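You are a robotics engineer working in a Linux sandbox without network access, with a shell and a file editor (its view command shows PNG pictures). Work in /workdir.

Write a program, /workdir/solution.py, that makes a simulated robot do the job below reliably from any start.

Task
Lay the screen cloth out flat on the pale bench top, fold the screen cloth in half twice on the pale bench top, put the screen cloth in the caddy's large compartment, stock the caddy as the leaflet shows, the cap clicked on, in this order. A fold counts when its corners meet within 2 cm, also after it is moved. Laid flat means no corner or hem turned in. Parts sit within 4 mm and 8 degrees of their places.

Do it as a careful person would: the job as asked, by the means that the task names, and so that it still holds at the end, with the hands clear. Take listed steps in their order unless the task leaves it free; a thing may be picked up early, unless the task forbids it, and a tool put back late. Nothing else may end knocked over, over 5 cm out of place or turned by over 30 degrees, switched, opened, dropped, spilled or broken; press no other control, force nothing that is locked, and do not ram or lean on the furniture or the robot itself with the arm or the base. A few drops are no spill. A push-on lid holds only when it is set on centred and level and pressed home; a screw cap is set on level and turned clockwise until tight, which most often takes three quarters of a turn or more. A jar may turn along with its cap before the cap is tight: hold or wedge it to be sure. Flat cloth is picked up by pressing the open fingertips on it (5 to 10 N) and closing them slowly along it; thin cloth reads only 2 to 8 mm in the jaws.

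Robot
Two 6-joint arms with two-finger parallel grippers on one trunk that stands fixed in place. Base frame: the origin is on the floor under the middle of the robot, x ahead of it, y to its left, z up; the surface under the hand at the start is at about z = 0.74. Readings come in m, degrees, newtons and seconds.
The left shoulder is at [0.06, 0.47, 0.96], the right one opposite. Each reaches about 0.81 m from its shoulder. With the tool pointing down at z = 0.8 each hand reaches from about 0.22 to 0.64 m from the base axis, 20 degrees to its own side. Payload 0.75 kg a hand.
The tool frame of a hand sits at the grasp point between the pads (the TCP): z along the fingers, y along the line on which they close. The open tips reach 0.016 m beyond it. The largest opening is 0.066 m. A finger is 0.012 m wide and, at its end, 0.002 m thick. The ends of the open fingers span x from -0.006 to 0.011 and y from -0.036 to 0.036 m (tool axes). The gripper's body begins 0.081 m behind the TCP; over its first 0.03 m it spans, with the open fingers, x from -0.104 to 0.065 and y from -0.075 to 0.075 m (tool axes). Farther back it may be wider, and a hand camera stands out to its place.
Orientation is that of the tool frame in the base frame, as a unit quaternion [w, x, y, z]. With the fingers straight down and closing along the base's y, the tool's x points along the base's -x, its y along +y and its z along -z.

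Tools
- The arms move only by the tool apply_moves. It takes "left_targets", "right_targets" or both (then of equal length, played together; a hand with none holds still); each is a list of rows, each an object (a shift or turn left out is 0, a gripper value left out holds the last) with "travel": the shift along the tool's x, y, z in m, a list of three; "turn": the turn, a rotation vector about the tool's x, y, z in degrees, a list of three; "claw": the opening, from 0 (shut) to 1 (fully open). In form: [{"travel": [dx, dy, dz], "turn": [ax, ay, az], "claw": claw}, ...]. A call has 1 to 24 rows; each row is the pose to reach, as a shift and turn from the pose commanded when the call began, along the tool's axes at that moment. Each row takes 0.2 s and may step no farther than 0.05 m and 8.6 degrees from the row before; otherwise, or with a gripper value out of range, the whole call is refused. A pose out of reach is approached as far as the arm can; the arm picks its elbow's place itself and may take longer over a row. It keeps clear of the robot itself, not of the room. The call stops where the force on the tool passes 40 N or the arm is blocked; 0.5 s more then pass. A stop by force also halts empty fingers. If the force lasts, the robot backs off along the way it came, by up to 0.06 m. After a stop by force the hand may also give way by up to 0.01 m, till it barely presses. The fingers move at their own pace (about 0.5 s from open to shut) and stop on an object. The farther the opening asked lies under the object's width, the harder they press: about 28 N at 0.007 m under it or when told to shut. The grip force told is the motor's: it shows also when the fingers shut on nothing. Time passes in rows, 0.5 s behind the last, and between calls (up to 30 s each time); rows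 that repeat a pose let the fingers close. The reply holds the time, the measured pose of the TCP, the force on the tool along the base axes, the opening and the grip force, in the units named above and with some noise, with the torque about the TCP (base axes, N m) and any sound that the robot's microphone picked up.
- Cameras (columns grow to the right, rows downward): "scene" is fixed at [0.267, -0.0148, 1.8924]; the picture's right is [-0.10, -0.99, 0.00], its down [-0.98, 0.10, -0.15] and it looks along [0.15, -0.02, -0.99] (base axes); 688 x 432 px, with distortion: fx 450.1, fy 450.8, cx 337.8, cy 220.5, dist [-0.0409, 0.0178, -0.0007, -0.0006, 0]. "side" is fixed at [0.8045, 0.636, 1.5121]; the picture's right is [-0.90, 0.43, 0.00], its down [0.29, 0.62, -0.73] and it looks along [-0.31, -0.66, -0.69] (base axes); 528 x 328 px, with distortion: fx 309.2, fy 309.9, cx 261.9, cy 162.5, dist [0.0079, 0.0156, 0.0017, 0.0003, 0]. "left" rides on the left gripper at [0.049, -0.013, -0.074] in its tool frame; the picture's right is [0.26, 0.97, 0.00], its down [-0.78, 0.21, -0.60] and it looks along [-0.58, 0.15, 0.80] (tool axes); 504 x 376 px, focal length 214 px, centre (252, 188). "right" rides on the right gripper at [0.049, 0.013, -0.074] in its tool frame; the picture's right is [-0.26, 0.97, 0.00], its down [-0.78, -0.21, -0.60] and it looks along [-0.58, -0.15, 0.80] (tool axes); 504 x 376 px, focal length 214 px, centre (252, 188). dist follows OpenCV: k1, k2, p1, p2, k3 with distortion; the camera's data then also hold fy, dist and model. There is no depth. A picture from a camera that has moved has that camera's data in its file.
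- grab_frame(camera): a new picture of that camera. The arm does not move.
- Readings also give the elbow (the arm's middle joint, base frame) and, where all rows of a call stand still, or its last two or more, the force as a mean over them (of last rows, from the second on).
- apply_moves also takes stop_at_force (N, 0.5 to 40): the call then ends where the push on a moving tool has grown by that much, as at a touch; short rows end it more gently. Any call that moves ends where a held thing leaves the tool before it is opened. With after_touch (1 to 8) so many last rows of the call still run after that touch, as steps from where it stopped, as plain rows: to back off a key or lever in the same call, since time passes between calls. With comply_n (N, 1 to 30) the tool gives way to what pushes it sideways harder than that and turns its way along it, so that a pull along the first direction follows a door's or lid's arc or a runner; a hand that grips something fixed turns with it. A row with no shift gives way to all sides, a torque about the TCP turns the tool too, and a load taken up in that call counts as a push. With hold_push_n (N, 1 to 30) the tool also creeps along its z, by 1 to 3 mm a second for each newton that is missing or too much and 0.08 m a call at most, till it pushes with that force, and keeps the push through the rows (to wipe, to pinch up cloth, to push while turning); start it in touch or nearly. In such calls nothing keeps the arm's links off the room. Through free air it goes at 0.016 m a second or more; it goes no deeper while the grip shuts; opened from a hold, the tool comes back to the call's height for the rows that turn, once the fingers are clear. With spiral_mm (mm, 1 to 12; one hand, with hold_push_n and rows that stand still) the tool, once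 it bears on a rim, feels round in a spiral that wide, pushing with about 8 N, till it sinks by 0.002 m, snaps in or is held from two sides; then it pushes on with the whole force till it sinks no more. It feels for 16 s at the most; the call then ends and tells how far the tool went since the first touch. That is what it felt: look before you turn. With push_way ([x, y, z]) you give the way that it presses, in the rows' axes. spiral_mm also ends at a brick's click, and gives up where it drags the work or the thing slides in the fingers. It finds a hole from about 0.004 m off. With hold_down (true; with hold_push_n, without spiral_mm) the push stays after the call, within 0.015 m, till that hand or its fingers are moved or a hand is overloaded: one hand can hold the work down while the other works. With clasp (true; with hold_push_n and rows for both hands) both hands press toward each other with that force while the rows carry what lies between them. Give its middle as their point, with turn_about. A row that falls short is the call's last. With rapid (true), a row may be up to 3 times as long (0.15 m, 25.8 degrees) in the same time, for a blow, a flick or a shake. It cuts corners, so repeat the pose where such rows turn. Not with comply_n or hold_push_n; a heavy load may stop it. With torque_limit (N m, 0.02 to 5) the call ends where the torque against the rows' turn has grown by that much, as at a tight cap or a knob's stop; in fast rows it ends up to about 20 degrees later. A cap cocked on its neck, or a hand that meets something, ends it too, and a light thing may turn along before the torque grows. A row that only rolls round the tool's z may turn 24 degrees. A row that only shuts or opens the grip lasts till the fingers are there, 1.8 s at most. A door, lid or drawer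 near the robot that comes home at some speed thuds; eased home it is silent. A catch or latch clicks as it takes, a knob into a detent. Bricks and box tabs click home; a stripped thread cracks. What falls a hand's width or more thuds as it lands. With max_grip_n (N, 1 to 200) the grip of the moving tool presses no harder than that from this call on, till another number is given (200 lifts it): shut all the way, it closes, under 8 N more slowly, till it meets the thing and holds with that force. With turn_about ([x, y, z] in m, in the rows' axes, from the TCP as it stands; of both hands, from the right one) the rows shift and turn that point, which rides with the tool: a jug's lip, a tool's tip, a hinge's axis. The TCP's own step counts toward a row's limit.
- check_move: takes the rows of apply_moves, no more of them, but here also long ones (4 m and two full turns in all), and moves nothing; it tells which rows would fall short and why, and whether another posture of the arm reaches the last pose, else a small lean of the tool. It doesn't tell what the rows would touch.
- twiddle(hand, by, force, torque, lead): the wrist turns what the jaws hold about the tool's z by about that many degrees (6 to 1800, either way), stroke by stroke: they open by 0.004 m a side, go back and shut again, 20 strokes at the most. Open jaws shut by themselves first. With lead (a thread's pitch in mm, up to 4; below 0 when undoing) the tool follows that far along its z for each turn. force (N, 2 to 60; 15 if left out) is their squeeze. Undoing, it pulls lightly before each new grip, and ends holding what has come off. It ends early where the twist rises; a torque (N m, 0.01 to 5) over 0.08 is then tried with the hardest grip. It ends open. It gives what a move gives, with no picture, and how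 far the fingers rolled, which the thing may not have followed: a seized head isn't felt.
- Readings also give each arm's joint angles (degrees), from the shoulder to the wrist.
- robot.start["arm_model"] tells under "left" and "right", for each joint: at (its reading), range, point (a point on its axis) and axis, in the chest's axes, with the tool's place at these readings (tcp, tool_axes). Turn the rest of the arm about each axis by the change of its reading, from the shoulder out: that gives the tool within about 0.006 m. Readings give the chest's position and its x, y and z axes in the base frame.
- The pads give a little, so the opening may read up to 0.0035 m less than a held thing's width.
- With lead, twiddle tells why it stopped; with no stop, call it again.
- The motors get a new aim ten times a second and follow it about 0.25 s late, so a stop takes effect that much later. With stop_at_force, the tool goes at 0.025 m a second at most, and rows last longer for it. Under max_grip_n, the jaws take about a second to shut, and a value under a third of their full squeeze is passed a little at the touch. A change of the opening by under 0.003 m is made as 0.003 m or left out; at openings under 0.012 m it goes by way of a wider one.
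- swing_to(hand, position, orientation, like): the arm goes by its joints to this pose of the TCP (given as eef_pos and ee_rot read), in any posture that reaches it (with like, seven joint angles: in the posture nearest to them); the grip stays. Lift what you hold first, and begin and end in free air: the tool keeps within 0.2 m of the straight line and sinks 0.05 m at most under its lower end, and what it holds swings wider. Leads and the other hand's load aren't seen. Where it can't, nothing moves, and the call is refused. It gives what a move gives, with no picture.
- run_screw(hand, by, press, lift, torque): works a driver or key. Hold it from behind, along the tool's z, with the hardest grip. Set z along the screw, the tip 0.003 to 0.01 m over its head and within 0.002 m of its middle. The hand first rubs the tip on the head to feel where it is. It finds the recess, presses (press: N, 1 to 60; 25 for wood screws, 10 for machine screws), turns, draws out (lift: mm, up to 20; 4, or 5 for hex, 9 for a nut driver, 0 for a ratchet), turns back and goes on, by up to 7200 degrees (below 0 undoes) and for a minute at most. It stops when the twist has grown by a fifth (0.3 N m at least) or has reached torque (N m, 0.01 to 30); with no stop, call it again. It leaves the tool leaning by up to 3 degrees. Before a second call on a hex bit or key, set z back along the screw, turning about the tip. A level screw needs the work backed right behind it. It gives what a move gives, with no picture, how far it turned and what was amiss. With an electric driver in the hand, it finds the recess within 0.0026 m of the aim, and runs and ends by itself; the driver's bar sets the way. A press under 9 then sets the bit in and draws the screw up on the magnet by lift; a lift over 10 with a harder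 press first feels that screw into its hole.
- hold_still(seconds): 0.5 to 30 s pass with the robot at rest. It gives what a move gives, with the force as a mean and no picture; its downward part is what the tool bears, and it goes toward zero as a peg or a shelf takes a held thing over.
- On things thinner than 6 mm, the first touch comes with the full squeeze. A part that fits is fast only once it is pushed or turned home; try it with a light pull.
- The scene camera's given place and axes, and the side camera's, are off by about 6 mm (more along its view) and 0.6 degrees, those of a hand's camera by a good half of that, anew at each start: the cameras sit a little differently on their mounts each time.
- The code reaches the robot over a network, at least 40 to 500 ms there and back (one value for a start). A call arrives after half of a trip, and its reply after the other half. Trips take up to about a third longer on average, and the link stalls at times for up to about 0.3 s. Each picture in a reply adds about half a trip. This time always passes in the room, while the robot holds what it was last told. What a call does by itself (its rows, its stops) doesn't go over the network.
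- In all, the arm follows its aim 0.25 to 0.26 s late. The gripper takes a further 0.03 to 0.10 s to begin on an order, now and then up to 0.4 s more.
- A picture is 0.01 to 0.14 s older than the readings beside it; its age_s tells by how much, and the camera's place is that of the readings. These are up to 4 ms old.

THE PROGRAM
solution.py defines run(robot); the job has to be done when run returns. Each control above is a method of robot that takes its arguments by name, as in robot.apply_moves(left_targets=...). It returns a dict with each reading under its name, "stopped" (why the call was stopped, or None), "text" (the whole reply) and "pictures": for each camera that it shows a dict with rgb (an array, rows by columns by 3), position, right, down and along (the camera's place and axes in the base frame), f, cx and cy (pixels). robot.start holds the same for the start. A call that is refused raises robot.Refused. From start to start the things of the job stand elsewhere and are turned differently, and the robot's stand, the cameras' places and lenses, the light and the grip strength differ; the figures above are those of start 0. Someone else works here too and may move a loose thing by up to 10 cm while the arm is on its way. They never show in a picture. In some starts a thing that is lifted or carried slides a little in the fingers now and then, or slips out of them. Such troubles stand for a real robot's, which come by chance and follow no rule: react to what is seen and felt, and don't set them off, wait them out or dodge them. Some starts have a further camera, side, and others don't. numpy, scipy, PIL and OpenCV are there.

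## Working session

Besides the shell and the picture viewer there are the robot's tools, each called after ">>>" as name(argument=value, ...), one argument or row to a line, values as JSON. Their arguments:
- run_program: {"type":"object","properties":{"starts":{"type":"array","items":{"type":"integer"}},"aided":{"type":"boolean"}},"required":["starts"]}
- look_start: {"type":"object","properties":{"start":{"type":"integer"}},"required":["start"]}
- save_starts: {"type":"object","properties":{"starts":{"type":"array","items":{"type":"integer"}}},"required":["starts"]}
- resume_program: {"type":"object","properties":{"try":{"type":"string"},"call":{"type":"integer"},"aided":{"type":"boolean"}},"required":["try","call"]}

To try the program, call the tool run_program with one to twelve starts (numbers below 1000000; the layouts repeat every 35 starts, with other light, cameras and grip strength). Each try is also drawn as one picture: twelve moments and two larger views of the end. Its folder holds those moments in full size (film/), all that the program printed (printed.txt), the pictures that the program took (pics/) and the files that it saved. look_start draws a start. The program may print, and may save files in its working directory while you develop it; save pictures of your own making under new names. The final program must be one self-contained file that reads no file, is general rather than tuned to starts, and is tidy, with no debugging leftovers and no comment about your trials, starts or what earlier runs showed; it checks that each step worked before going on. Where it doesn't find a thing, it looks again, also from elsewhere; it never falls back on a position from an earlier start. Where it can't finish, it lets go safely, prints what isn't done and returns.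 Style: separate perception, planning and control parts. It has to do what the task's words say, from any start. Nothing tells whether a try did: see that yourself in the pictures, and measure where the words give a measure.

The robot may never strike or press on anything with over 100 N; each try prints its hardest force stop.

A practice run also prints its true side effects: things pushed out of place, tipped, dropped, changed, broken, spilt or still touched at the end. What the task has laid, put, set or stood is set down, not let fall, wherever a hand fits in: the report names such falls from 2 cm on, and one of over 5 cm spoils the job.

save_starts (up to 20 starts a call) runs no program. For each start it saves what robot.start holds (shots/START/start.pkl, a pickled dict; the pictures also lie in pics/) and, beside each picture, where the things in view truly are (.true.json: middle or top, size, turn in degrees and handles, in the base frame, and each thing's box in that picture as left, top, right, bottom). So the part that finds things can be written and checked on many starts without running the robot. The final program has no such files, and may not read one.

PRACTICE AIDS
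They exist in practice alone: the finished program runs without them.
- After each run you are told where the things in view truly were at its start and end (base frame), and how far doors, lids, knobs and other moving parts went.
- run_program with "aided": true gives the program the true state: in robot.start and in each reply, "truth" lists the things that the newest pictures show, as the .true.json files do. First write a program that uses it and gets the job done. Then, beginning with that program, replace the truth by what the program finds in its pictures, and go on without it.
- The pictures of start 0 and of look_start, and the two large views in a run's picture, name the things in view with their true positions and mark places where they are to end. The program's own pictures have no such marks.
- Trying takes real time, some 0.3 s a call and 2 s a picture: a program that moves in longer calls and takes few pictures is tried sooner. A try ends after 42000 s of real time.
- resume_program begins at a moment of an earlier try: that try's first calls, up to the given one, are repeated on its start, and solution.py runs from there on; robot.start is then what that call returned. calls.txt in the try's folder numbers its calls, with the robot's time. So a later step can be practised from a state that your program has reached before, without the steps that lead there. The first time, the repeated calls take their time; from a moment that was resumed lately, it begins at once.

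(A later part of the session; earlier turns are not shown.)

View /workdir/view/a.png

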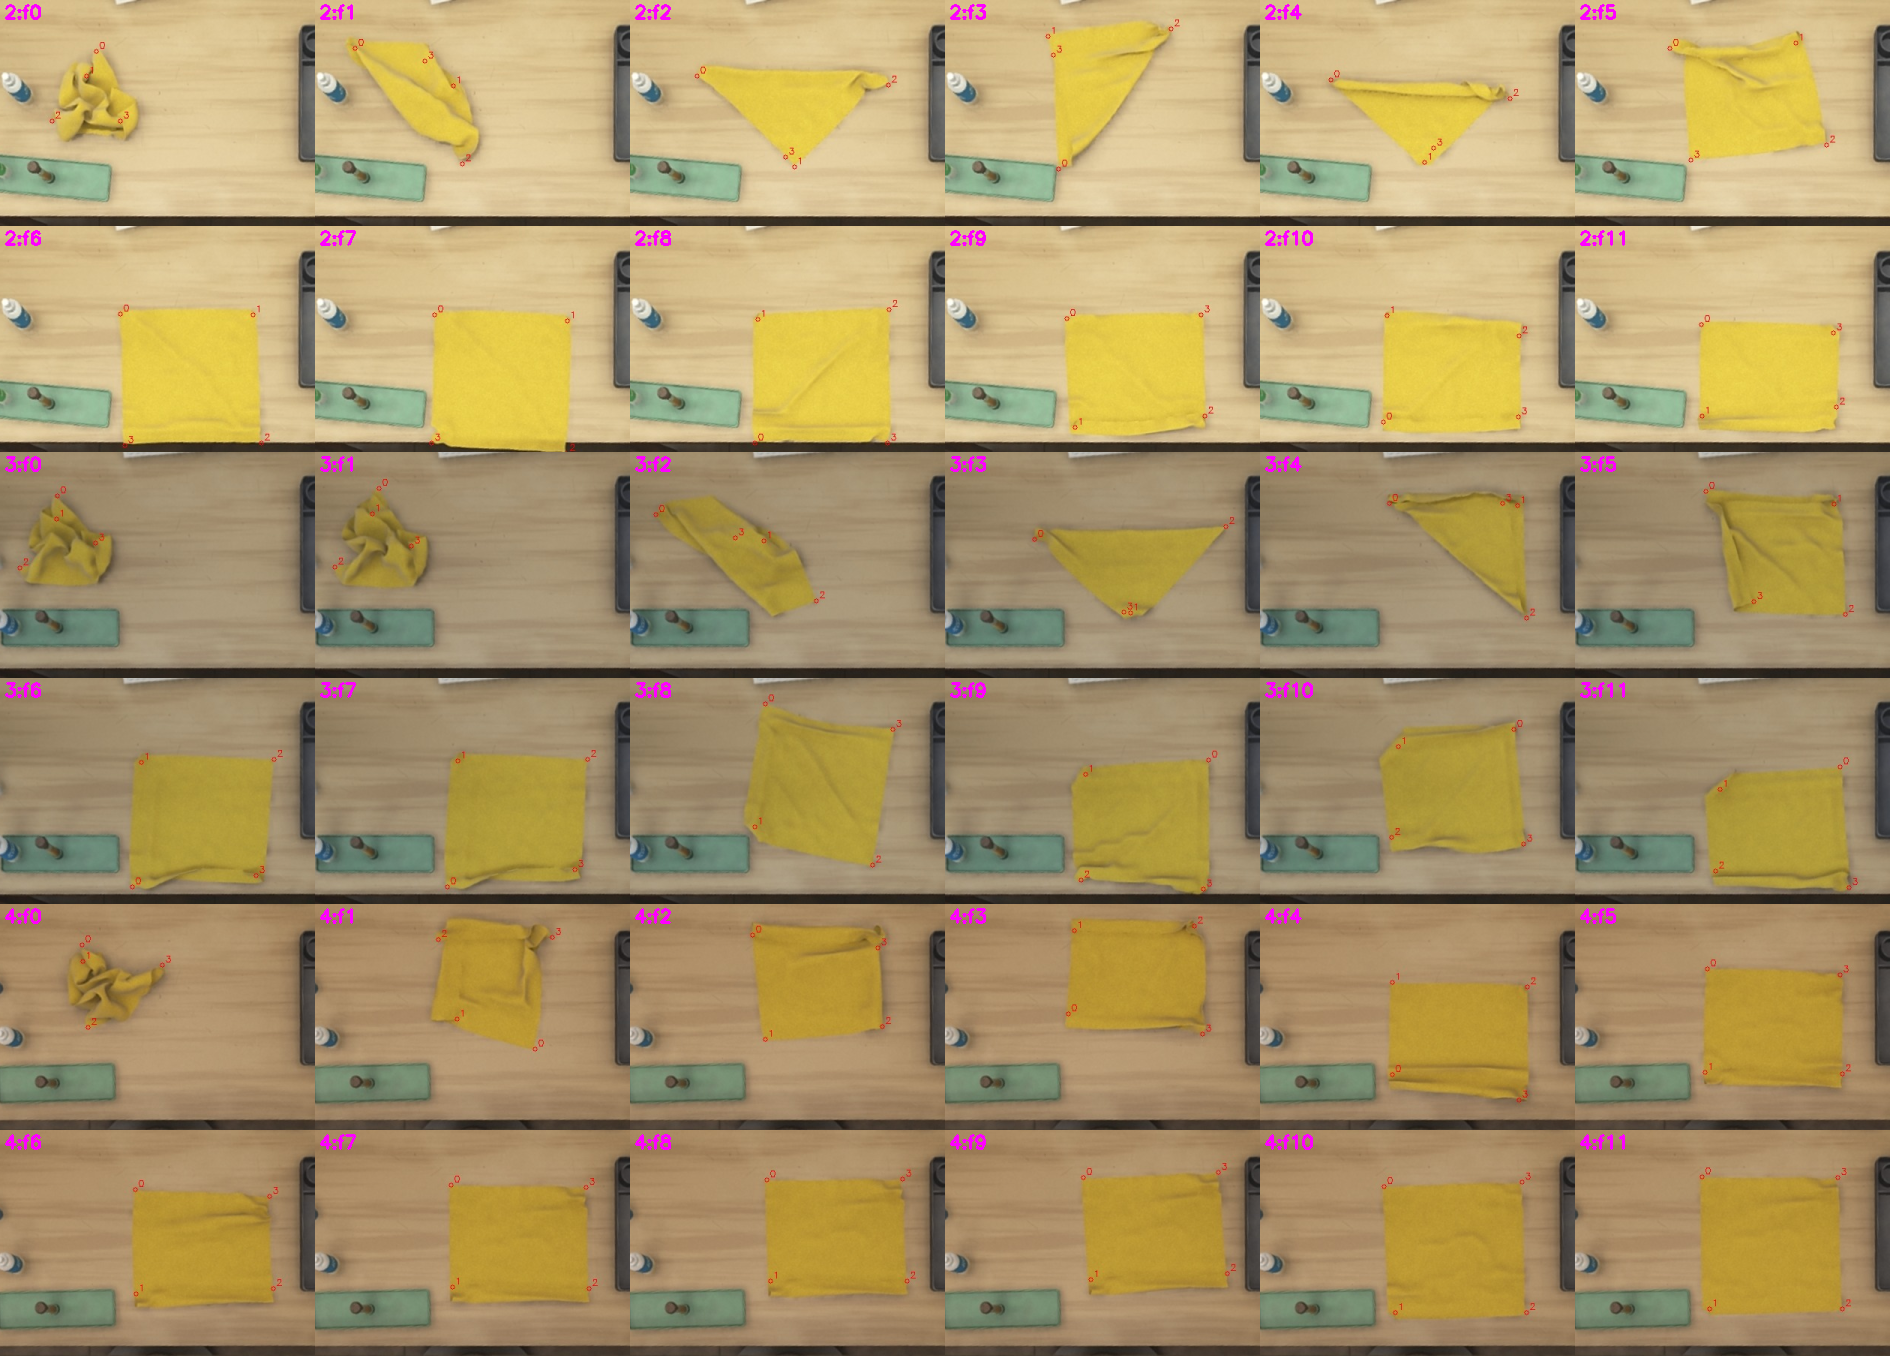

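```bash
cd /workdir/dev; for s in 2 3 4 5 6 7; do echo == $s; sed -E 's/array//g; s/np.float64//g; s/\.0([],) ])/\1/g' /workdir/runs/037_start$s/log.txt | grep -v NOTE | grep -B3 "MISHAP the cloth" | grep -E "pinched|MISHAP|pairs" | cut -c1-210; done; ./lg.sh 037 4 'pinched|site|f[0-9]+ corners' 200 | tail -12
```

```text
== 2
[191 t484] pairs [(0, [528.2, 51.8], [245.1, 45.1]), (2.5, [528.2, 51.8], [526.5, -231.5]), (3, [253.4, -244.4], [526.5, -231.5])] best 0.2
[194 t499] pinched {'left': ([515.7, 28.5], -14, 16, 0, [5.8, -2.7, 0.7], 7), 'right': ([258.7, 22.5], 1, 0, 0.0025, [2.3, 0.5, -1.8], 9)}
[195 t501] MISHAP the cloth is not in the fingers, or the hand was stopped: None
== 3
[92 t169] pairs [(6.7, [450.7, 316], [523.7, 124]), (8.3, [609, 240], [450.7, 316]), (13.4, [609, 240], [523.7, 124])] best 8.0
[95 t184] pinched {'left': ([584.2, 236.6], -82, 0, 0.0046, [1.9, -4.9, 4], 11)}
[96 t186] MISHAP the cloth is not in the fingers, or the hand was stopped: stopped in row 4 (left hand): the held thing left the tool; the commanded pose is now the measured one
[187 t420] pairs [(0.7, [528, -220], [271.6, -199.6]), (3.3, [528, -220], [540, 58.6]), (3.4, [271.6, -199.6], [261.2, 78.2])] best 2.1
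[190 t434] pinched {'left': ([286.4, -177.7], -80, (40), 0.0019, [1.7, -4, 1.7], 4), 'right': ([516.9, -196], -5, 0, 0.0008, [6.1, -1.4, 1.2], 9)}
[191 t436] MISHAP the cloth is not in the fingers, or the hand was stopped: stopped in row 4 (right hand): the held thing left the tool; the commanded pose is now the measured one
== 4
[219 t503] pairs [(1.4, [513.8, 32.2], [272.8, 33.8]), (1.5, [513.8, 32.2], [496, -256]), (3, [264.6, -253.6], [272.8, 33.8])] best 1.6
[222 t518] pinched {'left': ([490.1, 20.6], -94, 14, 0.0004, [3.8, -1.5, 0.9], 3), 'right': ([473.9, -241.6], 86, 0, 0.0027, [2.8, -0, 0.3], 8)}
[223 t520] MISHAP the cloth is not in the fingers, or the hand was stopped: None
[231 t533] pairs [(0.1, [510, -258], [523, 24.2]), (1.2, [523, 24.2], [279, 22.6]), (2.8, [289.4, -268.4], [510, -258])] best 0.2
[234 t548] pinched {'left': ([499.4, 12.2], -78, 16, 0, [2.8, -2.8, -0.3], 4), 'right': ([487.6, -244], 87, 0, 0.0027, [1.9, -0.1, 0.3], 8)}
[235 t549] MISHAP the cloth is not in the fingers, or the hand was stopped: None
[243 t563] pairs [(0, [528.6, -261], [534, 23.2]), (1.2, [534, 23.2], [291, 21.9]), (1.4, [289, -268.2], [528.6, -261])] best 0.2
[247 t580] pinched {'left': ([510.8, 10.6], -76, 18, 0, [2.9, -0.7, 1.6], 1), 'right': ([505.9, -247.6], 89, 0, 0.0053, [0.8, -1.5, 0.3], 9)}
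[248 t581] MISHAP the cloth is not in the fingers, or the hand was stopped: None
[256 t595] pairs [(0, [545.8, -263.2], [543.8, 23]), (1.4, [543.8, 23], [304.4, 16]), (1.4, [306, -276.2], [545.8, -263.2])] best 0.4
[259 t610] pinched {'left': ([520.9, 9.8], -75, (32), 0, [3.3, -1.2, 1.7], 1), 'right': ([522.7, -250.3], 90, 0, 0.0027, [1.9, -0.4, 0.2], 8)}
[260 t611] MISHAP the cloth is not in the fingers, or the hand was stopped: None
[283 t662] pairs [(0.1, [530.7, 49], [538.9, -242]), (0.1, [538.9, -242], [263.7, -250.7]), (3.5, [530.7, 49], [263.7, -250.7])] best 0.2
[287 t679] pinched {'left': ([508.1, 35.4], -88, 14, 0, [2.4, -2.5, -0.3], 3), 'right': ([515.6, -229.7], 92, 0, 0.0023, [0.5, -1, 0.2], 10)}
[288 t680] MISHAP the cloth is not in the fingers, or the hand was stopped: None
[296 t694] pairs [(0, [552, 42.7], [548.7, -243.3]), (0.3, [272, -252], [548.7, -243.3]), (2.9, [552, 42.7], [272.3, 37.3])] best 0.3
[299 t709] pinched {'left': ([528.9, 30], -61, 16, 0, [3.4, -2.4, -0.2], 2), 'right': ([525.9, -230], 89, 0, 0.0027, [1.5, -0.5, 0.5], 7)}
[300 t711] MISHAP the cloth is not in the fingers, or the hand was stopped: None
== 5
[89 t182] pairs [(10.2, [620, 236], [445.6, 204.4]), (13, [445.6, 204.4], [602.8, 147.8]), (20.8, [620, 236], [539.8, 122.2])] best 8.0
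[92 t196] pinched {'left': ([469.5, 211.9], -73, 0, 0, [3.4, -1.7, 1], 9)}
[93 t198] MISHAP the cloth is not in the fingers, or the hand was stopped: None
[234 t593] pairs [(0.2, [510, 60.9], [507.4, -214.6]), (1.1, [265, 71], [510, 60.9]), (3.7, [265, 71], [507.4, -214.6])] best 0.2
[237 t608] pinched {'left': ([486.9, 48.2], -91, 6, 0.002, [1.8, -5, 0.7], 3), 'right': ([484.5, -201.4], 89, 0, 0, [4.6, 0, 0], 10)}
[238 t609] MISHAP the cloth is not in the fingers, or the hand was stopped: None
== 6
== 7
[107 t195] pairs [(5.6, [578, 162], [385, 224]), (11.2, [385, 224], [480.4, 42]), (16.5, [578, 162], [480.4, 42])] best 8.0
[110 t210] pinched {'left': ([553.4, 157.3], -79, 0, 0, [2.5, -1.7, 2.9], 7)}
[111 t211] MISHAP the cloth is not in the fingers, or the hand was stopped: None
[117 t220] pairs [(5.2, [588, 168], [385, 224]), (11.5, [385, 224], [485.3, 43.3]), (15.9, [588, 168], [485.3, 43.3])] best 8.0
[120 t234] pinched {'left': ([557.3, 164], -83, 0, 0.0034, [3.7, -2.9, 3.4], 11)}
[121 t236] MISHAP the cloth is not in the fingers, or the hand was stopped: stopped in row 4 (left hand): the held thing left the tool; the commanded pose is now the measured one
[174 t364] pairs [(0, [393, -256.4], [442, 26.6]), (3.6, [240.6, -217.6], [263, 74.9]), (4, [326, 83.6], [240.6, -217.6])] best 0.1
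[177 t376] pinched {'left': ([417.1, 17.7], -100, 0, 0.0025, [3, -0.6, 1.1], 9), 'right': ([372.6, -239.7], 80, 0, 0.0017, [0.4, 1.1, -0.1], 18)}
[178 t378] MISHAP the cloth is not in the fingers, or the hand was stopped: stopped in row 4 (right hand): the held thing left the tool; the commanded pose is now the measured one
[234 t548] pinched {'left': ([499.4, 12.2], -78, 16, 0, [2.8, -2.8, -0.3], 4), 'right': ([487.6, -244], 87, 0, 0.0027, [1.9, -0.1, 0.3], 8)}
[243 t563] f7 corners [[537, 22, 745], [319, 19, 743], [316, -273, 743], [532, -267, 741]] gaps [218, 369, 289, 292, 357, 216] open 0.85 top 0.758 
[247 t580] pinched {'left': ([510.8, 10.6], -76, 18, 0, [2.9, -0.7, 1.6], 1), 'right': ([505.9, -247.6], 89, 0, 0.0053, [0.8, -1.5, 0.3], 9)}
[256 t595] f8 corners [[548, 20, 745], [331, 12, 743], [332, -279, 743], [549, -269, 741]] gaps [217, 369, 289, 291, 356, 217] open 0.83 top 0.758 
[259 t610] pinched {'left': ([520.9, 9.8], -75, (32), 0, [3.3, -1.2, 1.7], 1), 'right': ([522.7, -250.3], 90, 0, 0.0027, [1.9, -0.4, 0.2], 8)}
[267 t623] f9 corners [[552, 17, 745], [334, 1, 743], [347, -290, 743], [563, -271, 741]] gaps [219, 369, 288, 291, 356, 217] open 0.84 top 0.758 
[270 t636] pinched {'left': ([329.7, -8.7], -87, 0, 0.0019, [-0.7, -2.8, 2.1], 7), 'right': ([344.3, -274.8], 93, 0, 0.0023, [0.4, 2.2, 1.3], 19)}
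[273 t642] site [264, -109.5] 180 hang 0.275
[283 t662] f10 corners [[533, 47, 745], [264, 23, 747], [264, -257, 742], [542, -247, 741]] gaps [270, 406, 294, 280, 388, 278] open 0.96 top 0.754 
[287 t679] pinched {'left': ([508.1, 35.4], -88, 14, 0, [2.4, -2.5, -0.3], 3), 'right': ([515.6, -229.7], 92, 0, 0.0023, [0.5, -1, 0.2], 10)}
[296 t694] f11 corners [[554, 41, 745], [273, 24, 747], [273, -258, 746], [552, -249, 741]] gaps [282, 410, 290, 282, 390, 279] open 0.99 top 0.753 
[299 t709] pinched {'left': ([528.9, 30], -61, 16, 0, [3.4, -2.4, -0.2], 2), 'right': ([525.9, -230], 89, 0, 0.0027, [1.5, -0.5, 0.5], 7)}
```

```bash
cd /workdir/dev; python3 show2.py 037 '5 6 7' 's*_top.jpg' 6 0,480 0.65; ./lg.sh 037 '6' 'f[0-9]+ corners|MISHAP|strip|site' 200 | sed -E 's/corners.*open/open/'
```

```text
== 6
[67 t154] f0 open 0.31 top 0.805 
[67 t154] strip left [605.2, 231.1] -83 4 [578.5, 322] 60.0
[80 t195] f1 open 0.41 top 0.776 
[80 t195] strip left [568.4, 135.6] -90 10 [578.5, 322] 60.0
[93 t235] f2 open 0.5 top 0.779 
[93 t235] strip left [535.3, 102] 33 10 [578.5, 322] 60.0
[107 t278] f3 open 0.38 top 0.783 
[122 t314] site [528.5, -3] 0 hang 0.21
[134 t339] f4 open 0.5 top 0.767 
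[142 t368] site [278.5, -3] 180 hang 0.275
[154 t394] f5 open 0.85 top 0.764 
[161 t423] site [278.5, -15.5] 180 hang 0.275
[173 t451] f6 open 0.87 top 0.759 
[180 t480] site [591, -40.5] 0 hang 0.29
[193 t508] f7 open 0.83 top 0.76 
[203 t539] site [516, 22] 0 hang 0.21
[213 t556] f8 open 0.55 top 0.758 
[222 t586] site [516, -3] 0 hang 0.21
[232 t608] f9 open 0.48 top 0.766 
[240 t637] site [278.5, -3] 180 hang 0.275
[252 t664] f10 open 0.83 top 0.757 
[261 t694] site [516, 34.5] 0 hang 0.21
[272 t718] f11 open 0.46 top 0.767 
[280 t751] site [278.5, -15.5] 180 hang 0.275
```

View /workdir/view/a.png

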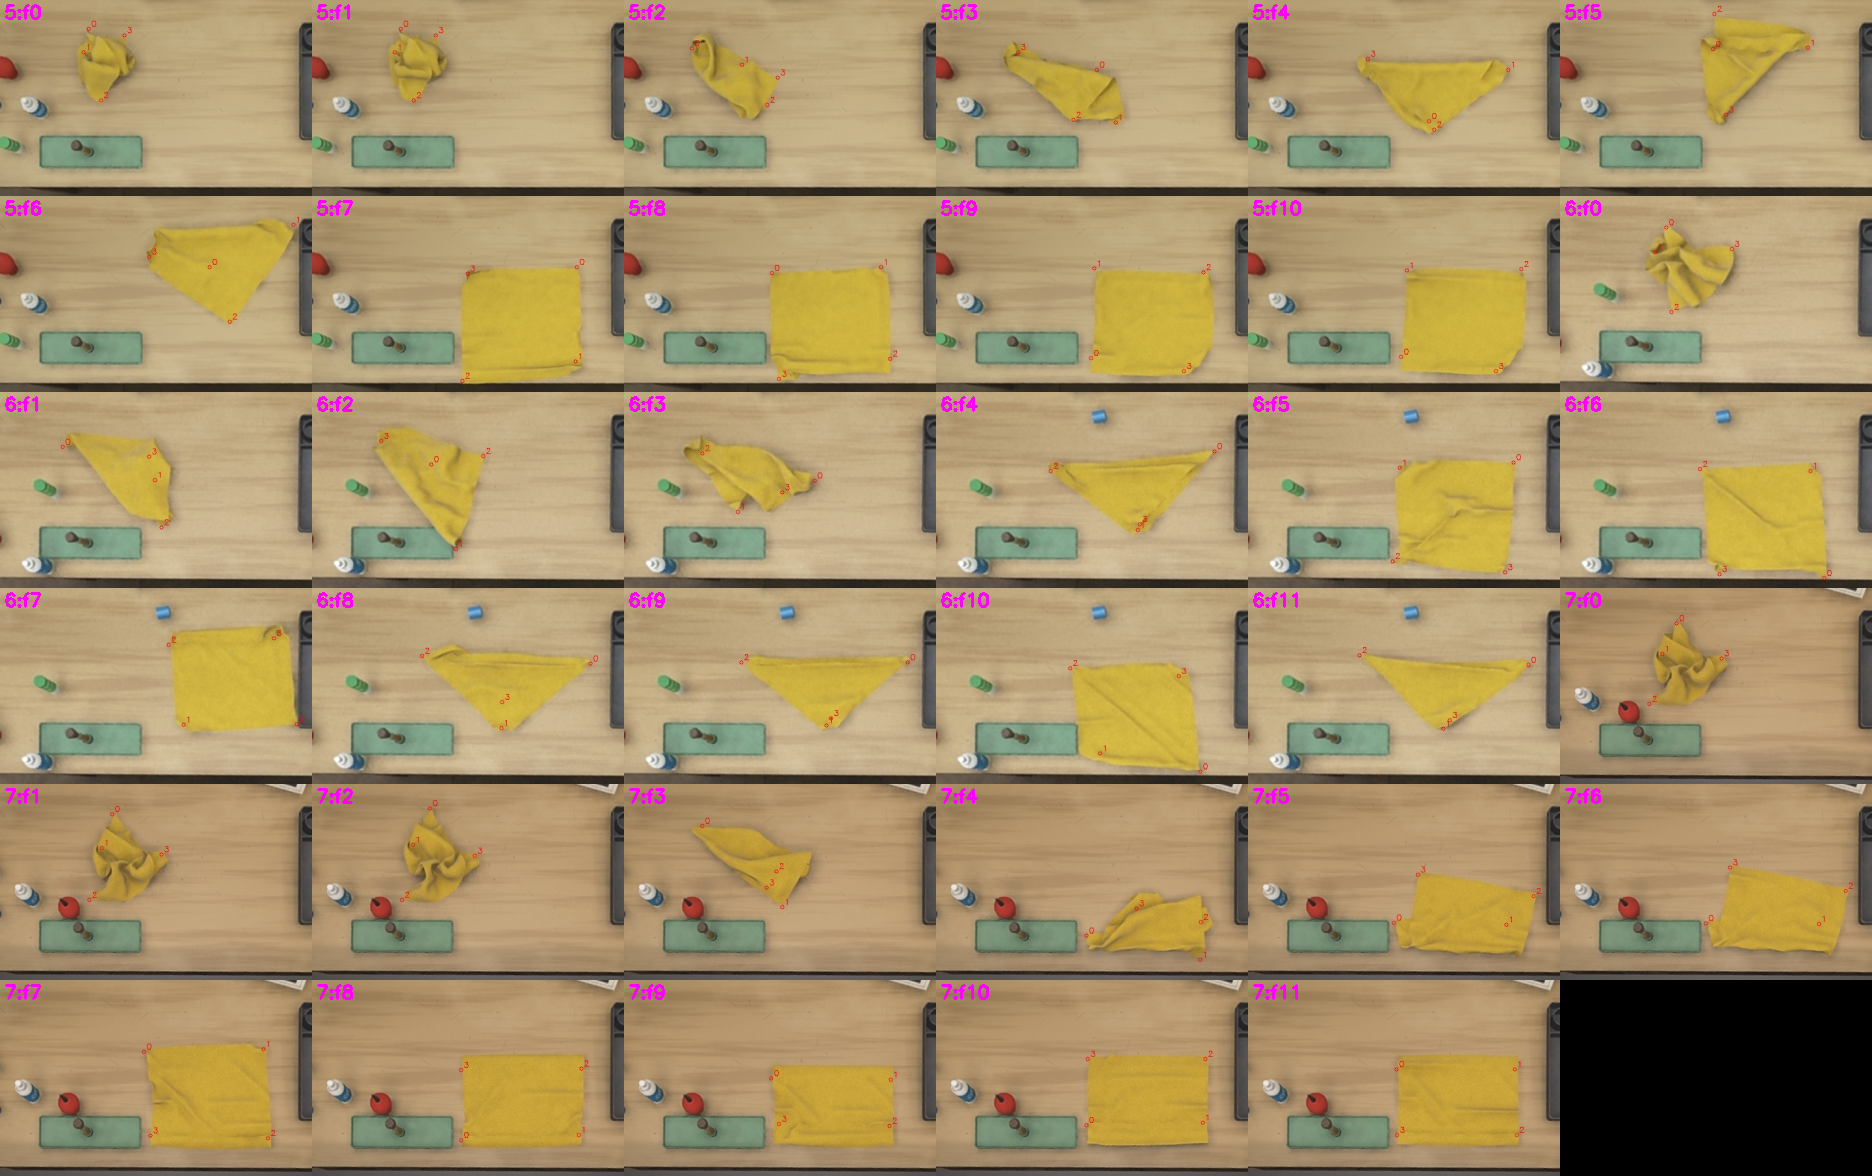

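```bash
cd /workdir; sed -n 60,283p src/10_geometry.py
```

```text
def wrap(angle, period=360.0):
    return (angle + period / 2) % period - period / 2


def at_height(point, z):
    return np.array([point[0], point[1], z])


def hand_axes(yaw, lean=0.0):
    """Tool axes with the fingers down, leaning towards the heading yaw, and closing across it."""
    return rot_z(yaw) @ rot_y(-lean) @ FINGERS_DOWN


@dataclass
class Pose:
    place: np.ndarray
    axes: np.ndarray

    def point(self, local):
        return self.place + np.asarray(local) @ self.axes.T

    def local(self, point):
        return (np.asarray(point) - self.place) @ self.axes

    def shifted(self, shift):
        return Pose(self.place + shift, self.axes)

    @property
    def tip(self):
        return self.point(TIP)

    @staticmethod
    def with_tip(tip, axes):
        return Pose(np.asarray(tip) - axes @ TIP, axes)


@dataclass
class Solid:
    """An upright prism on the bench: a rectangle, widened all round by a radius."""
    middle: np.ndarray
    top: float
    radius: float = 0.0
    half: tuple = (0.0, 0.0)
    yaw: float = 0.0

    def beside(self, points):
        """The distance of points from the prism as seen from above."""
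        off = abs((np.asarray(points)[..., :2] - self.middle[:2]) @ rot_z(self.yaw)[:2, :2]) - self.half
        return length(np.maximum(off, 0)) + np.minimum(off.max(-1), 0) - self.radius

    def distance(self, points):
        off = np.stack([self.beside(points), points[..., 2] - self.top], -1)
        return length(np.maximum(off, 0)) + np.minimum(off.max(-1), 0)

    def place(self, local):
        return self.middle[:2] + np.asarray(local) @ rot_z(self.yaw)[:2, :2].T

    def hollow(self, floor, wall=0.003):
        """An open box of this size: its floor and its four walls."""
        x, y = np.array(self.half) - wall / 2
        walls = [((x, 0), (0, y)), ((-x, 0), (0, y)), ((0, y), (x, 0)), ((0, -y), (x, 0))]
        return [replace(self, top=floor)] + [Solid(self.place(at), self.top, wall / 2, half, self.yaw) for at, half in walls]

    def corners(self):
        return np.array([at_height(self.place(np.multiply(signs, self.half)), z)
                         for signs in itertools.product((-1, 1), repeat=2) for z in (BENCH_Z, self.top)])


def forward(side, joints):
    mirror = MIRROR[side]
    axes = rot_z(mirror * joints[0]) @ rot_y(joints[1])
    place = SHOULDER[side] + axes @ UPPER_ARM
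    axes = axes @ rot_y(joints[2] - 90)
    place = place + FOREARM * axes[:, 0]
    axes = axes @ rot_x(mirror * joints[3]) @ rot_y(joints[4]) @ rot_x(mirror * joints[5])
    return Pose(place + HAND * axes[:, 0], axes @ FINGERS_AHEAD)


def inverse(side, pose):
    """Joint angles with the elbow up. Out of reach, the arm is stretched towards the pose."""
    wrist = pose.place - HAND * pose.axes[:, 2] - SHOULDER[side]
    upper = length(UPPER_ARM)
    span = np.clip(length(wrist), 0.05, upper + FOREARM - 1e-6)
    kink = np.degrees(np.arctan2(UPPER_ARM[0], UPPER_ARM[2]))
    rise = np.degrees(np.arctan2(wrist[2], length(wrist[:2])))
    at_shoulder = np.degrees(np.arccos((upper ** 2 + span ** 2 - FOREARM ** 2) / (2 * upper * span)))
    at_elbow = np.degrees(np.arccos((upper ** 2 + FOREARM ** 2 - span ** 2) / (2 * upper * FOREARM)))
    azimuth, shoulder, elbow = heading(wrist), 90 - kink - rise - at_shoulder, 180 - at_elbow + kink
    m = (rot_z(azimuth) @ rot_y(shoulder + elbow - 90)).T @ pose.axes @ FINGERS_AHEAD.T
    roll, pitch, twist = np.degrees([np.arctan2(m[1, 0], -m[2, 0]), np.arccos(np.clip(m[0, 0], -1, 1)),
                                     np.arctan2(m[0, 1], m[0, 2])])
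    mirror = MIRROR[side]
    return np.array([mirror * azimuth, shoulder, elbow, mirror * roll, pitch, mirror * twist])


@dataclass
class ArmErrors:
    """How an arm and its camera truly differ from what the motors read."""
    side: str
    values: np.ndarray = field(default_factory=lambda: np.zeros(18))
    SPREAD = np.r_[2.0, 1.0, 1.0, 4.0, 1.5, 3.0, [0.004] * 3, [0.004] * 3, [0.006] * 3, [0.5] * 3]

    def joint_errors(self, joints):
        offsets, flex = self.values[:6].copy(), self.values[15:18]
        offsets[[1, 2, 4]] += flex * gravity_levers(joints) / [0.4, 0.3, 0.2]
        return offsets

    def true_pose(self, joints):
        return forward(self.side, joints + self.joint_errors(joints)).shifted(self.values[6:9])

    def motor_angles(self, pose):
        joints = inverse(self.side, pose.shifted(-self.values[6:9]))
        return joints - self.joint_errors(joints)

    def camera_on_hand(self):
        return Pose(CAMERA_PLACE[self.side] + self.values[9:12],
                    turn_matrix(self.values[12:15]) @ CAMERA_AXES[self.side])

    def camera_pose(self, joints):
        hand, mount = self.true_pose(joints), self.camera_on_hand()
        return Pose(hand.point(mount.place), hand.axes @ mount.axes)


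def gravity_levers(joints):
    """The levers on which the arm's weight acts at the shoulder, the elbow and the wrist."""
    upper = (rot_y(joints[1]) @ UPPER_ARM)[0]
    fore = FOREARM * np.cos(np.radians(joints[1] + joints[2] - 90))
    hand = HAND * np.cos(np.radians(joints[1] + joints[2] + joints[4] - 90))
    return np.array([upper + 0.65 * fore + 0.25 * hand, fore + 0.4 * hand, hand])


class View:
    """A picture with its camera's lens and pose."""

    def __init__(self, picture):
        self.rgb = np.asarray(picture["rgb"])
        u, _, vt = np.linalg.svd(np.array([picture["right"], picture["down"], picture["along"]], float).T)
        self.pose = Pose(np.array(picture["position"], float), u @ vt)
        self.focal = np.array([picture["f"], picture.get("fy", picture["f"])], float)
        self.centre = np.array([picture["cx"], picture["cy"]], float) - 0.5
        self.distortion = np.array(picture.get("dist", np.zeros(5)), float)
        self.hidden = np.zeros(self.rgb.shape[:2], bool)
        self.joints = None
        self.cache = {}

    def without(self, mask):
        """The same picture with more of its pixels hidden."""
        view = copy.copy(self)
        view.hidden = self.hidden | mask
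        view.cache = {key: self.cache[key] for key in ("tints", "distances") if key in self.cache}
        return view

    def unmasked(self):
        view = self.without(False)
        view.hidden = np.zeros_like(self.hidden)
        return view

    def distort(self, xy):
        if not self.distortion.any():
            return xy
        k1, k2, p1, p2, k3 = self.distortion
        x, y = xy[..., 0], xy[..., 1]
        r2 = x * x + y * y
        k = 1 + r2 * (k1 + r2 * (k2 + r2 * k3))
        return np.stack([x * k + 2 * p1 * x * y + p2 * (r2 + 2 * x * x),
                         y * k + p1 * (r2 + 2 * y * y) + 2 * p2 * x * y], -1)

    def project(self, points, pose=None):
        """Pixels of points; what lies behind the camera lands far outside the picture."""
        local = (pose or self.pose).local(points)
        xy = local[..., :2] / np.maximum(local[..., 2:], 1e-3)
        pixels = self.distort(np.clip(xy, -1.8, 1.8)) * self.focal + self.centre
        return np.where(local[..., 2:] > 0.01, pixels, -1e3)

    def rays(self, pixels):
        seen = (np.asarray(pixels, float) - self.centre) / self.focal
        xy = seen
        for _ in range(6):
            xy = xy + seen - self.distort(xy)
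        return np.concatenate([xy, np.ones_like(xy[..., :1])], -1) @ self.pose.axes.T

    def on_plane(self, pixels, z=BENCH_Z):
        rays = self.rays(pixels)
        return self.pose.place + rays * (z - self.pose.place[2]) / rays[..., 2:]

    def inside(self, pixels, margin=0):
        size = np.array(self.rgb.shape[1::-1])
        return ((pixels >= margin) & (pixels <= size - 1 - margin)).all(-1)


class Grid:
    """A map of part of the bench seen from above: rows run along -x, columns along -y."""

    def __init__(self, low, high, cell):
        self.high, self.cell = np.array(high[:2], float), cell
        self.shape = tuple(np.round((self.high - low[:2]) / cell).astype(int) + 1)
        self.xy = self.place(np.stack(np.indices(self.shape), -1))

    def place(self, index):
        return self.high - np.asarray(index) * self.cell

    def index(self, place):
        return (self.high - np.asarray(place)[..., :2]) / self.cell

    def pixels(self, view, z=BENCH_Z, pose=None):
        points = np.dstack([self.xy, np.full(self.shape, z)])
        return view.project(points, pose).astype(np.float32)

    def read(self, layer, places):
        return sample(layer, self.index(places)[..., ::-1])


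def sample(image, pixels):
    """Interpolated values of a one-channel image at (column, row) positions; 0 outside."""
    pixels = np.asarray(pixels, float)
    flat = pixels.reshape(-1, 2)
    values = map_coordinates(image.astype(np.float32, copy=False), [flat[:, 1], flat[:, 0]], order=1)
    return values.reshape(pixels.shape[:-1])


def remap(image, pixels):
    return cv2.remap(image.astype(np.float32, copy=False), pixels, None, cv2.INTER_LINEAR)
```

```bash
cd /workdir/dev; grep CHECK ../runs/037_start0/log.txt; cat > e30.py <<'EOF'
def run(robot):
    rig=begin(robot,'037_start0/ready.pkl'); data=[]
    for side,spots in (('left',[(0.5,-0.06),(0.38,-0.02),(0.56,0.36)]),('right',[(0.55,-0.1),(0.42,-0.2),(0.3,-0.24)])):
        arm=rig.arms[side]
        for p in spots:
            p=np.array(p); yaw=heading(p-SHOULDER[side][:2]); tilt=level_tilt(side,at_height(p,BENCH_Z),yaw)
            g=Pinch(p,yaw,tilt,0.035)
            rig.fetch(side,reaching(arm.errors,at_height(p,SAFE_Z),yaw,tilt),0.035)
            rig.move(side,g.above(0.02))
            for h in (0.01,0.004,0.0,-0.003,-0.006,-0.009,-0.012):
                rig.move(side,g.above(h),speed=0.03)
                r=rig.take(robot.hold_still(seconds=0.8))
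                data.append(dict(side=side,h=h,cmd=inverse(side,arm.command),joints=arm.joints,aim=arm.aim,force=arm.force,torque=r.get(side+'_ft_torque')))
                log(side,p,tilt,h,'F',arm.force,'tip',mm(arm.pose.tip-g.above(0).tip),'dq',np.round(inverse(side,arm.command)-arm.joints,2),r.get(side+'_ft_torque'))
                if arm.force[2]>22: break
            rig.withdraw(side)
        rig.stow(side)
    pickle.dump(data,open('stiff.pkl','wb'))
EOF
python3 build.py dbg.py e30.py
```

```text
[44 t111] CHECKPOINT ready real 116
```

>>> resume_program(
  try="037_start0",
  call=44,
  aided=true,
)

```text
start 0: the program ran to its end; ended at 285 s after 100 calls; force stops 0; side effects: none; picture: runs/038_start0/film.png
truly, at the start (base frame, m): screen cloth middle [0.488, 0.124, 0.759], its own corners [[0.597, 0.109, 0.745], [0.553, 0.144, 0.741], [0.482, 0.215, 0.745], [0.432, -0.009, 0.767]], 31% lying open; pale bench top top [0.645, -0.14, 0.74], turned 90.0 degrees; caddy's large compartment top [0.464, -0.435, 0.744], turned -90.0 degrees; screen cleaner middle [0.41, 0.305, 0.799], turned 159.0 degrees; dusting brush middle [0.33, 0.185, 0.8], turned -90.0 degrees; swab tube middle [0.348, 0.106, 0.789], turned -46.0 degrees; air bulb middle [0.304, -0.095, 0.801], turned -39.0 degrees; pump cap middle [0.425, 0.205, 0.755], turned 130.0 degrees; supplies tray middle [0.33, 0.18, 0.749], turned -90.0 degrees
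truly, at the end (base frame, m): screen cloth middle [0.488, 0.124, 0.759], its own corners [[0.597, 0.109, 0.745], [0.553, 0.144, 0.741], [0.482, 0.215, 0.745], [0.432, -0.009, 0.767]], 31% lying open; pale bench top top [0.645, -0.14, 0.74], turned 90.0 degrees; caddy's large compartment top [0.464, -0.435, 0.744], turned -90.0 degrees; screen cleaner middle [0.41, 0.305, 0.799], turned 159.0 degrees; dusting brush middle [0.33, 0.185, 0.8], turned -90.0 degrees; swab tube middle [0.348, 0.106, 0.789], turned -46.0 degrees; air bulb middle [0.304, -0.095, 0.801], turned -39.0 degrees; pump cap middle [0.425, 0.205, 0.755], turned 130.0 degrees; supplies tray middle [0.33, 0.18, 0.749], turned -90.0 degrees
```

```bash
cd /workdir/dev; cut -c1-190 ../runs/038_start0/log.txt; cat > a15.py <<'EOF'
from lib import *
import pickle
np.set_printoptions(precision=2,suppress=True,linewidth=200)
D=pickle.load(open('/workdir/runs/038_start0/stiff.pkl','rb'))
T=[];Q=[]
for d in D:
    q=d['joints']; s=d['side']; p=forward(s,q); J=np.zeros((6,6))
    for k in range(6):
        p2=forward(s,q+0.01*np.eye(6)[k]); J[:3,k]=(p2.place-p.place)/np.radians(0.01); J[3:,k]=p.axes@turn_vector(p.axes.T@p2.axes)/np.radians(0.01)
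    T.append(J.T@np.r_[d['force'],d['torque']]); Q.append(d['joints']-d['cmd'])
T=np.array(T);Q=np.array(Q)
for k in (0,1,2,4):
    G=np.array([gravity_levers(d['joints']) for d in D])
    A=np.c_[T[:,k],np.ones(len(T)),G[:,{0:0,1:0,2:1,4:2}[k]]]
    c,*_=np.linalg.lstsq(A,Q[:,k],rcond=None); print(k,c,np.std(A@c-Q[:,k]))
EOF
python3 a15.py
```

```text
[47 t122] left [ 0.5  -0.06] 28.0 0.01 F [-7.22  9.58  1.91] tip [2.8, 1.2, 11.1] dq [ 0.09 -0.41 -1.04  0.02 -0.07 -0.01] [0.03, 0.06, 0.02]
[48 t125] left [ 0.5  -0.06] 28.0 0.004 F [-6.59  9.26  2.49] tip [2.5, 1.6, 4.2] dq [ 0.03 -0.34 -1.33  0.27  0.11 -0.32] [0.04, 0.13, 0.03]
[49 t128] left [ 0.5  -0.06] 28.0 0.0 F [-6.97  9.32  2.37] tip [2.5, 1.7, 0.7] dq [ 0.04 -0.26 -1.4   0.28  0.1  -0.34] [0.09, 0.1, 0.02]
[50 t130] left [ 0.5  -0.06] 28.0 -0.003 F [-1.49  2.05  1.91] tip [3.8, 0.2, 1.5] dq [ 0.06 -0.14 -1.06  0.21  0.07 -0.33] [0.06, 0.12, 0.0]
[51 t133] left [ 0.5  -0.06] 28.0 -0.006 F [-5.48  7.15  5.11] tip [3.6, 0.4, 0.4] dq [ 0.06  0.22 -1.4   0.22  0.06 -0.35] [0.09, 0.23, 0.01]
[52 t136] left [ 0.5  -0.06] 28.0 -0.009 F [-2.61  3.22  5.77] tip [4.7, -0.9, 0.5] dq [ 0.02  0.44 -1.41  0.36  0.32 -0.41] [0.11, 0.23, -0.05]
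[53 t139] left [ 0.5  -0.06] 28.0 -0.012 F [-6.12  8.1   8.94] tip [4.7, -1.0, 0.5] dq [ 0.03  0.77 -1.48  0.32  0.05 -0.28] [0.08, 0.26, -0.09]
[57 t149] left [ 0.38 -0.02] 0.0 0.01 F [-6.57 10.36  1.13] tip [-1.6, 2.8, 5.9] dq [ 0.14 -0.75 -0.25  0.09 -0.46  0.07] [-0.11, -0.08, -0.01]
[58 t152] left [ 0.38 -0.02] 0.0 0.004 F [-3.01  4.7   1.99] tip [-1.3, 3.1, 2.5] dq [ 0.17 -0.46 -0.33  0.09 -0.67  0.07] [0.11, 0.11, 0.01]
[59 t155] left [ 0.38 -0.02] 0.0 0.0 F [-3.72  5.9   4.15] tip [-1.3, 2.8, -0.6] dq [ 0.17 -0.27 -0.58  0.05 -0.5  -0.1 ] [0.13, 0.06, 0.06]
[60 t158] left [ 0.38 -0.02] 0.0 -0.003 F [-8.21 12.88  7.53] tip [-0.6, 2.1, -0.8] dq [ 0.18 -0.23 -0.24  0.1  -0.92 -0.5 ] [-0.04, -0.1, 0.08]
[61 t161] left [ 0.38 -0.02] 0.0 -0.006 F [-5.54  9.26 10.87] tip [-0.3, 1.6, -0.9] dq [ 0.15  0.01 -0.32  0.16 -1.16 -0.39] [0.14, 0.22, 0.05]
[62 t163] left [ 0.38 -0.02] 0.0 -0.009 F [-2.41  4.32 16.25] tip [0.3, 0.8, -0.8] dq [ 0.16  0.54 -1.04  0.13 -0.81 -0.39] [0.47, 0.15, 0.12]
[63 t166] left [ 0.38 -0.02] 0.0 -0.012 F [-11.29  17.72  15.64] tip [0.9, -0.6, -0.9] dq [ 0.12  0.36 -0.4   0.18 -1.48 -0.67] [0.24, -0.02, 0.15]
[67 t178] left [0.56 0.36] 0.0 0.01 F [-2.51  0.64  1.91] tip [-2.0, 2.0, 7.7] dq [ 0.05 -0.64  0.05  0.04 -0.59 -0.22] [0.0, 0.14, 0.06]
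[68 t181] left [0.56 0.36] 0.0 0.004 F [-2.18  0.79  2.19] tip [-2.1, 1.6, 2.2] dq [ 0.   -0.6   0.07  0.06 -0.66 -0.31] [-0.01, 0.16, 0.04]
[69 t184] left [0.56 0.36] 0.0 0.0 F [-5.91  1.    7.53] tip [-1.9, 1.9, 1.3] dq [ 0.04 -0.28  0.1   0.06 -1.03 -0.51] [0.03, 0.15, 0.07]
[70 t187] left [0.56 0.36] 0.0 -0.003 F [-9.05  2.01 13.03] tip [-1.8, 2.1, 1.2] dq [ 0.06  0.04  0.05  0.06 -1.36 -0.39] [0.01, 0.25, 0.06]
[71 t190] left [0.56 0.36] 0.0 -0.006 F [-11.24   2.45  16.41] tip [-1.6, 2.0, 1.1] dq [ 0.06  0.4  -0.12  0.07 -1.54 -0.74] [0.32, 0.21, 0.17]
[72 t193] left [0.56 0.36] 0.0 -0.009 F [-18.12   3.87  22.08] tip [-1.5, 2.0, 0.9] dq [ 0.06  0.7  -0.24  0.07 -1.85 -0.74] [0.34, 0.0, 0.14]
[77 t211] right [ 0.55 -0.1 ] 8.0 0.01 F [-6.1  -5.14  1.38] tip [0.3, -2.4, 7.4] dq [ 0.03 -0.5  -0.46  0.06  0.03 -0.14] [0.06, -0.15, 0.04]
[78 t214] right [ 0.55 -0.1 ] 8.0 0.004 F [-2.47 -1.92  2.04] tip [-0.2, -2.7, 2.3] dq [ 0.02 -0.35 -0.58  0.05 -0.11 -0.18] [-0.14, 0.11, 0.01]
[79 t217] right [ 0.55 -0.1 ] 8.0 0.0 F [-5.82 -4.83  4.54] tip [0.0, -2.6, -0.1] dq [ 0.06 -0.26 -0.47 -0.07 -0.28 -0.12] [-0.17, 0.1, -0.01]
[80 t220] right [ 0.55 -0.1 ] 8.0 -0.003 F [-6.59 -5.14  7.31] tip [0.1, -2.6, -0.2] dq [ 0.07 -0.   -0.41 -0.07 -0.59 -0.11] [-0.23, 0.11, -0.07]
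[81 t222] right [ 0.55 -0.1 ] 8.0 -0.006 F [-10.38  -8.25  11.65] tip [0.3, -2.5, -0.2] dq [ 0.05  0.36 -0.61 -0.01 -0.71 -0.42] [-0.35, 0.17, -0.1]
[82 t225] right [ 0.55 -0.1 ] 8.0 -0.009 F [-12.28  -9.17  14.66] tip [1.3, -1.7, -0.4] dq [ 0.07  0.31 -0.08 -0.06 -1.18 -0.88] [-0.34, 0.14, -0.18]
[83 t228] right [ 0.55 -0.1 ] 8.0 -0.012 F [-6.12 -5.   17.54] tip [3.3, -0.2, -0.5] dq [-0.04  0.37  0.14  0.26 -1.11  0.55] [-0.01, 0.61, 0.23]
[87 t238] right [ 0.42 -0.2 ] 0.0 0.01 F [0.84 0.41 2.03] tip [0.4, -0.6, 10.4] dq [-0.11 -0.33  0.22  0.19 -0.44 -0.33] [-0.08, 0.11, -0.08]
[88 t241] right [ 0.42 -0.2 ] 0.0 0.004 F [1.09 1.04 2.32] tip [0.8, -0.5, 4.1] dq [-0.09 -0.34  0.16  0.18 -0.22 -0.21] [-0.07, 0.11, -0.06]
[89 t244] right [ 0.42 -0.2 ] 0.0 0.0 F [1.01 0.81 2.16] tip [-0.3, -1.7, 0.6] dq [-0.13 -0.07 -0.25  0.38 -0.12 -0.33] [-0.09, 0.14, -0.05]
[90 t247] right [ 0.42 -0.2 ] 0.0 -0.003 F [-1.46 -1.51  5.65] tip [-0.4, -1.8, -1.3] dq [-0.01  0.07 -0.26  0.06 -0.27  0.  ] [-0.15, 0.04, 0.01]
[91 t250] right [ 0.42 -0.2 ] 0.0 -0.006 F [-3.72 -3.1  12.25] tip [-0.3, -1.8, -1.4] dq [ 0.    0.42 -0.25  0.06 -0.64  0.01] [-0.11, 0.07, 0.03]
[92 t252] right [ 0.42 -0.2 ] 0.0 -0.009 F [-7.32 -6.52 20.02] tip [-0.2, -1.8, -1.4] dq [ 0.01  0.79 -0.28  0.05 -1.03  0.02] [0.01, 0.23, 0.03]
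[93 t255] right [ 0.42 -0.2 ] 0.0 -0.012 F [-9.45 -8.01 23.57] tip [-0.1, -1.8, -1.4] dq [ 0.02  1.17 -0.35  0.05 -1.41  0.03] [-0.04, 0.28, 0.01]
[97 t265] right [ 0.3  -0.24] 0.0 0.01 F [0.79 0.94 2.27] tip [-0.5, 1.3, 9.8] dq [-0.17 -0.29  0.3   0.17 -0.23 -0.48] [-0.15, 0.08, -0.04]
[98 t268] right [ 0.3  -0.24] 0.0 0.004 F [0.9  0.73 2.3 ] tip [-1.3, 0.1, 4.0] dq [-0.03 -0.17  0.14 -0.03 -0.33 -0.22] [-0.11, 0.1, -0.07]
[99 t271] right [ 0.3  -0.24] 0.0 0.0 F [0.34 0.7  2.19] tip [-0.8, 0.7, -0.2] dq [-0.01 -0.15  0.05 -0.14  0.05  0.35] [-0.1, 0.05, 0.05]
[100 t274] right [ 0.3  -0.24] 0.0 -0.003 F [0.35 0.74 3.96] tip [-1.2, 0.5, -2.8] dq [-0.07 -0.05 -0.03 -0.06  0.02  0.21] [-0.14, 0.04, 0.0]
[101 t276] right [ 0.3  -0.24] 0.0 -0.006 F [-1.37 -1.59 14.4 ] tip [-1.1, 0.5, -2.9] dq [-0.05  0.44 -0.03 -0.06 -0.48  0.22] [-0.43, 0.08, -0.07]
[102 t279] right [ 0.3  -0.24] 0.0 -0.009 F [-5.6  -4.93 25.32] tip [-0.9, 0.4, -2.9] dq [-0.02  0.95 -0.07 -0.06 -0.99  0.16] [-0.53, 0.07, -0.07]
0 [ 0.04  0.24 -0.62] 0.05952710624325886
1 [0.14 0.19 0.34] 0.22227930025091025
2 [-0.02 -1.34  6.6 ] 0.3506808447507956
4 [ 0.33  0.26 -8.32] 0.2508948939497889
```

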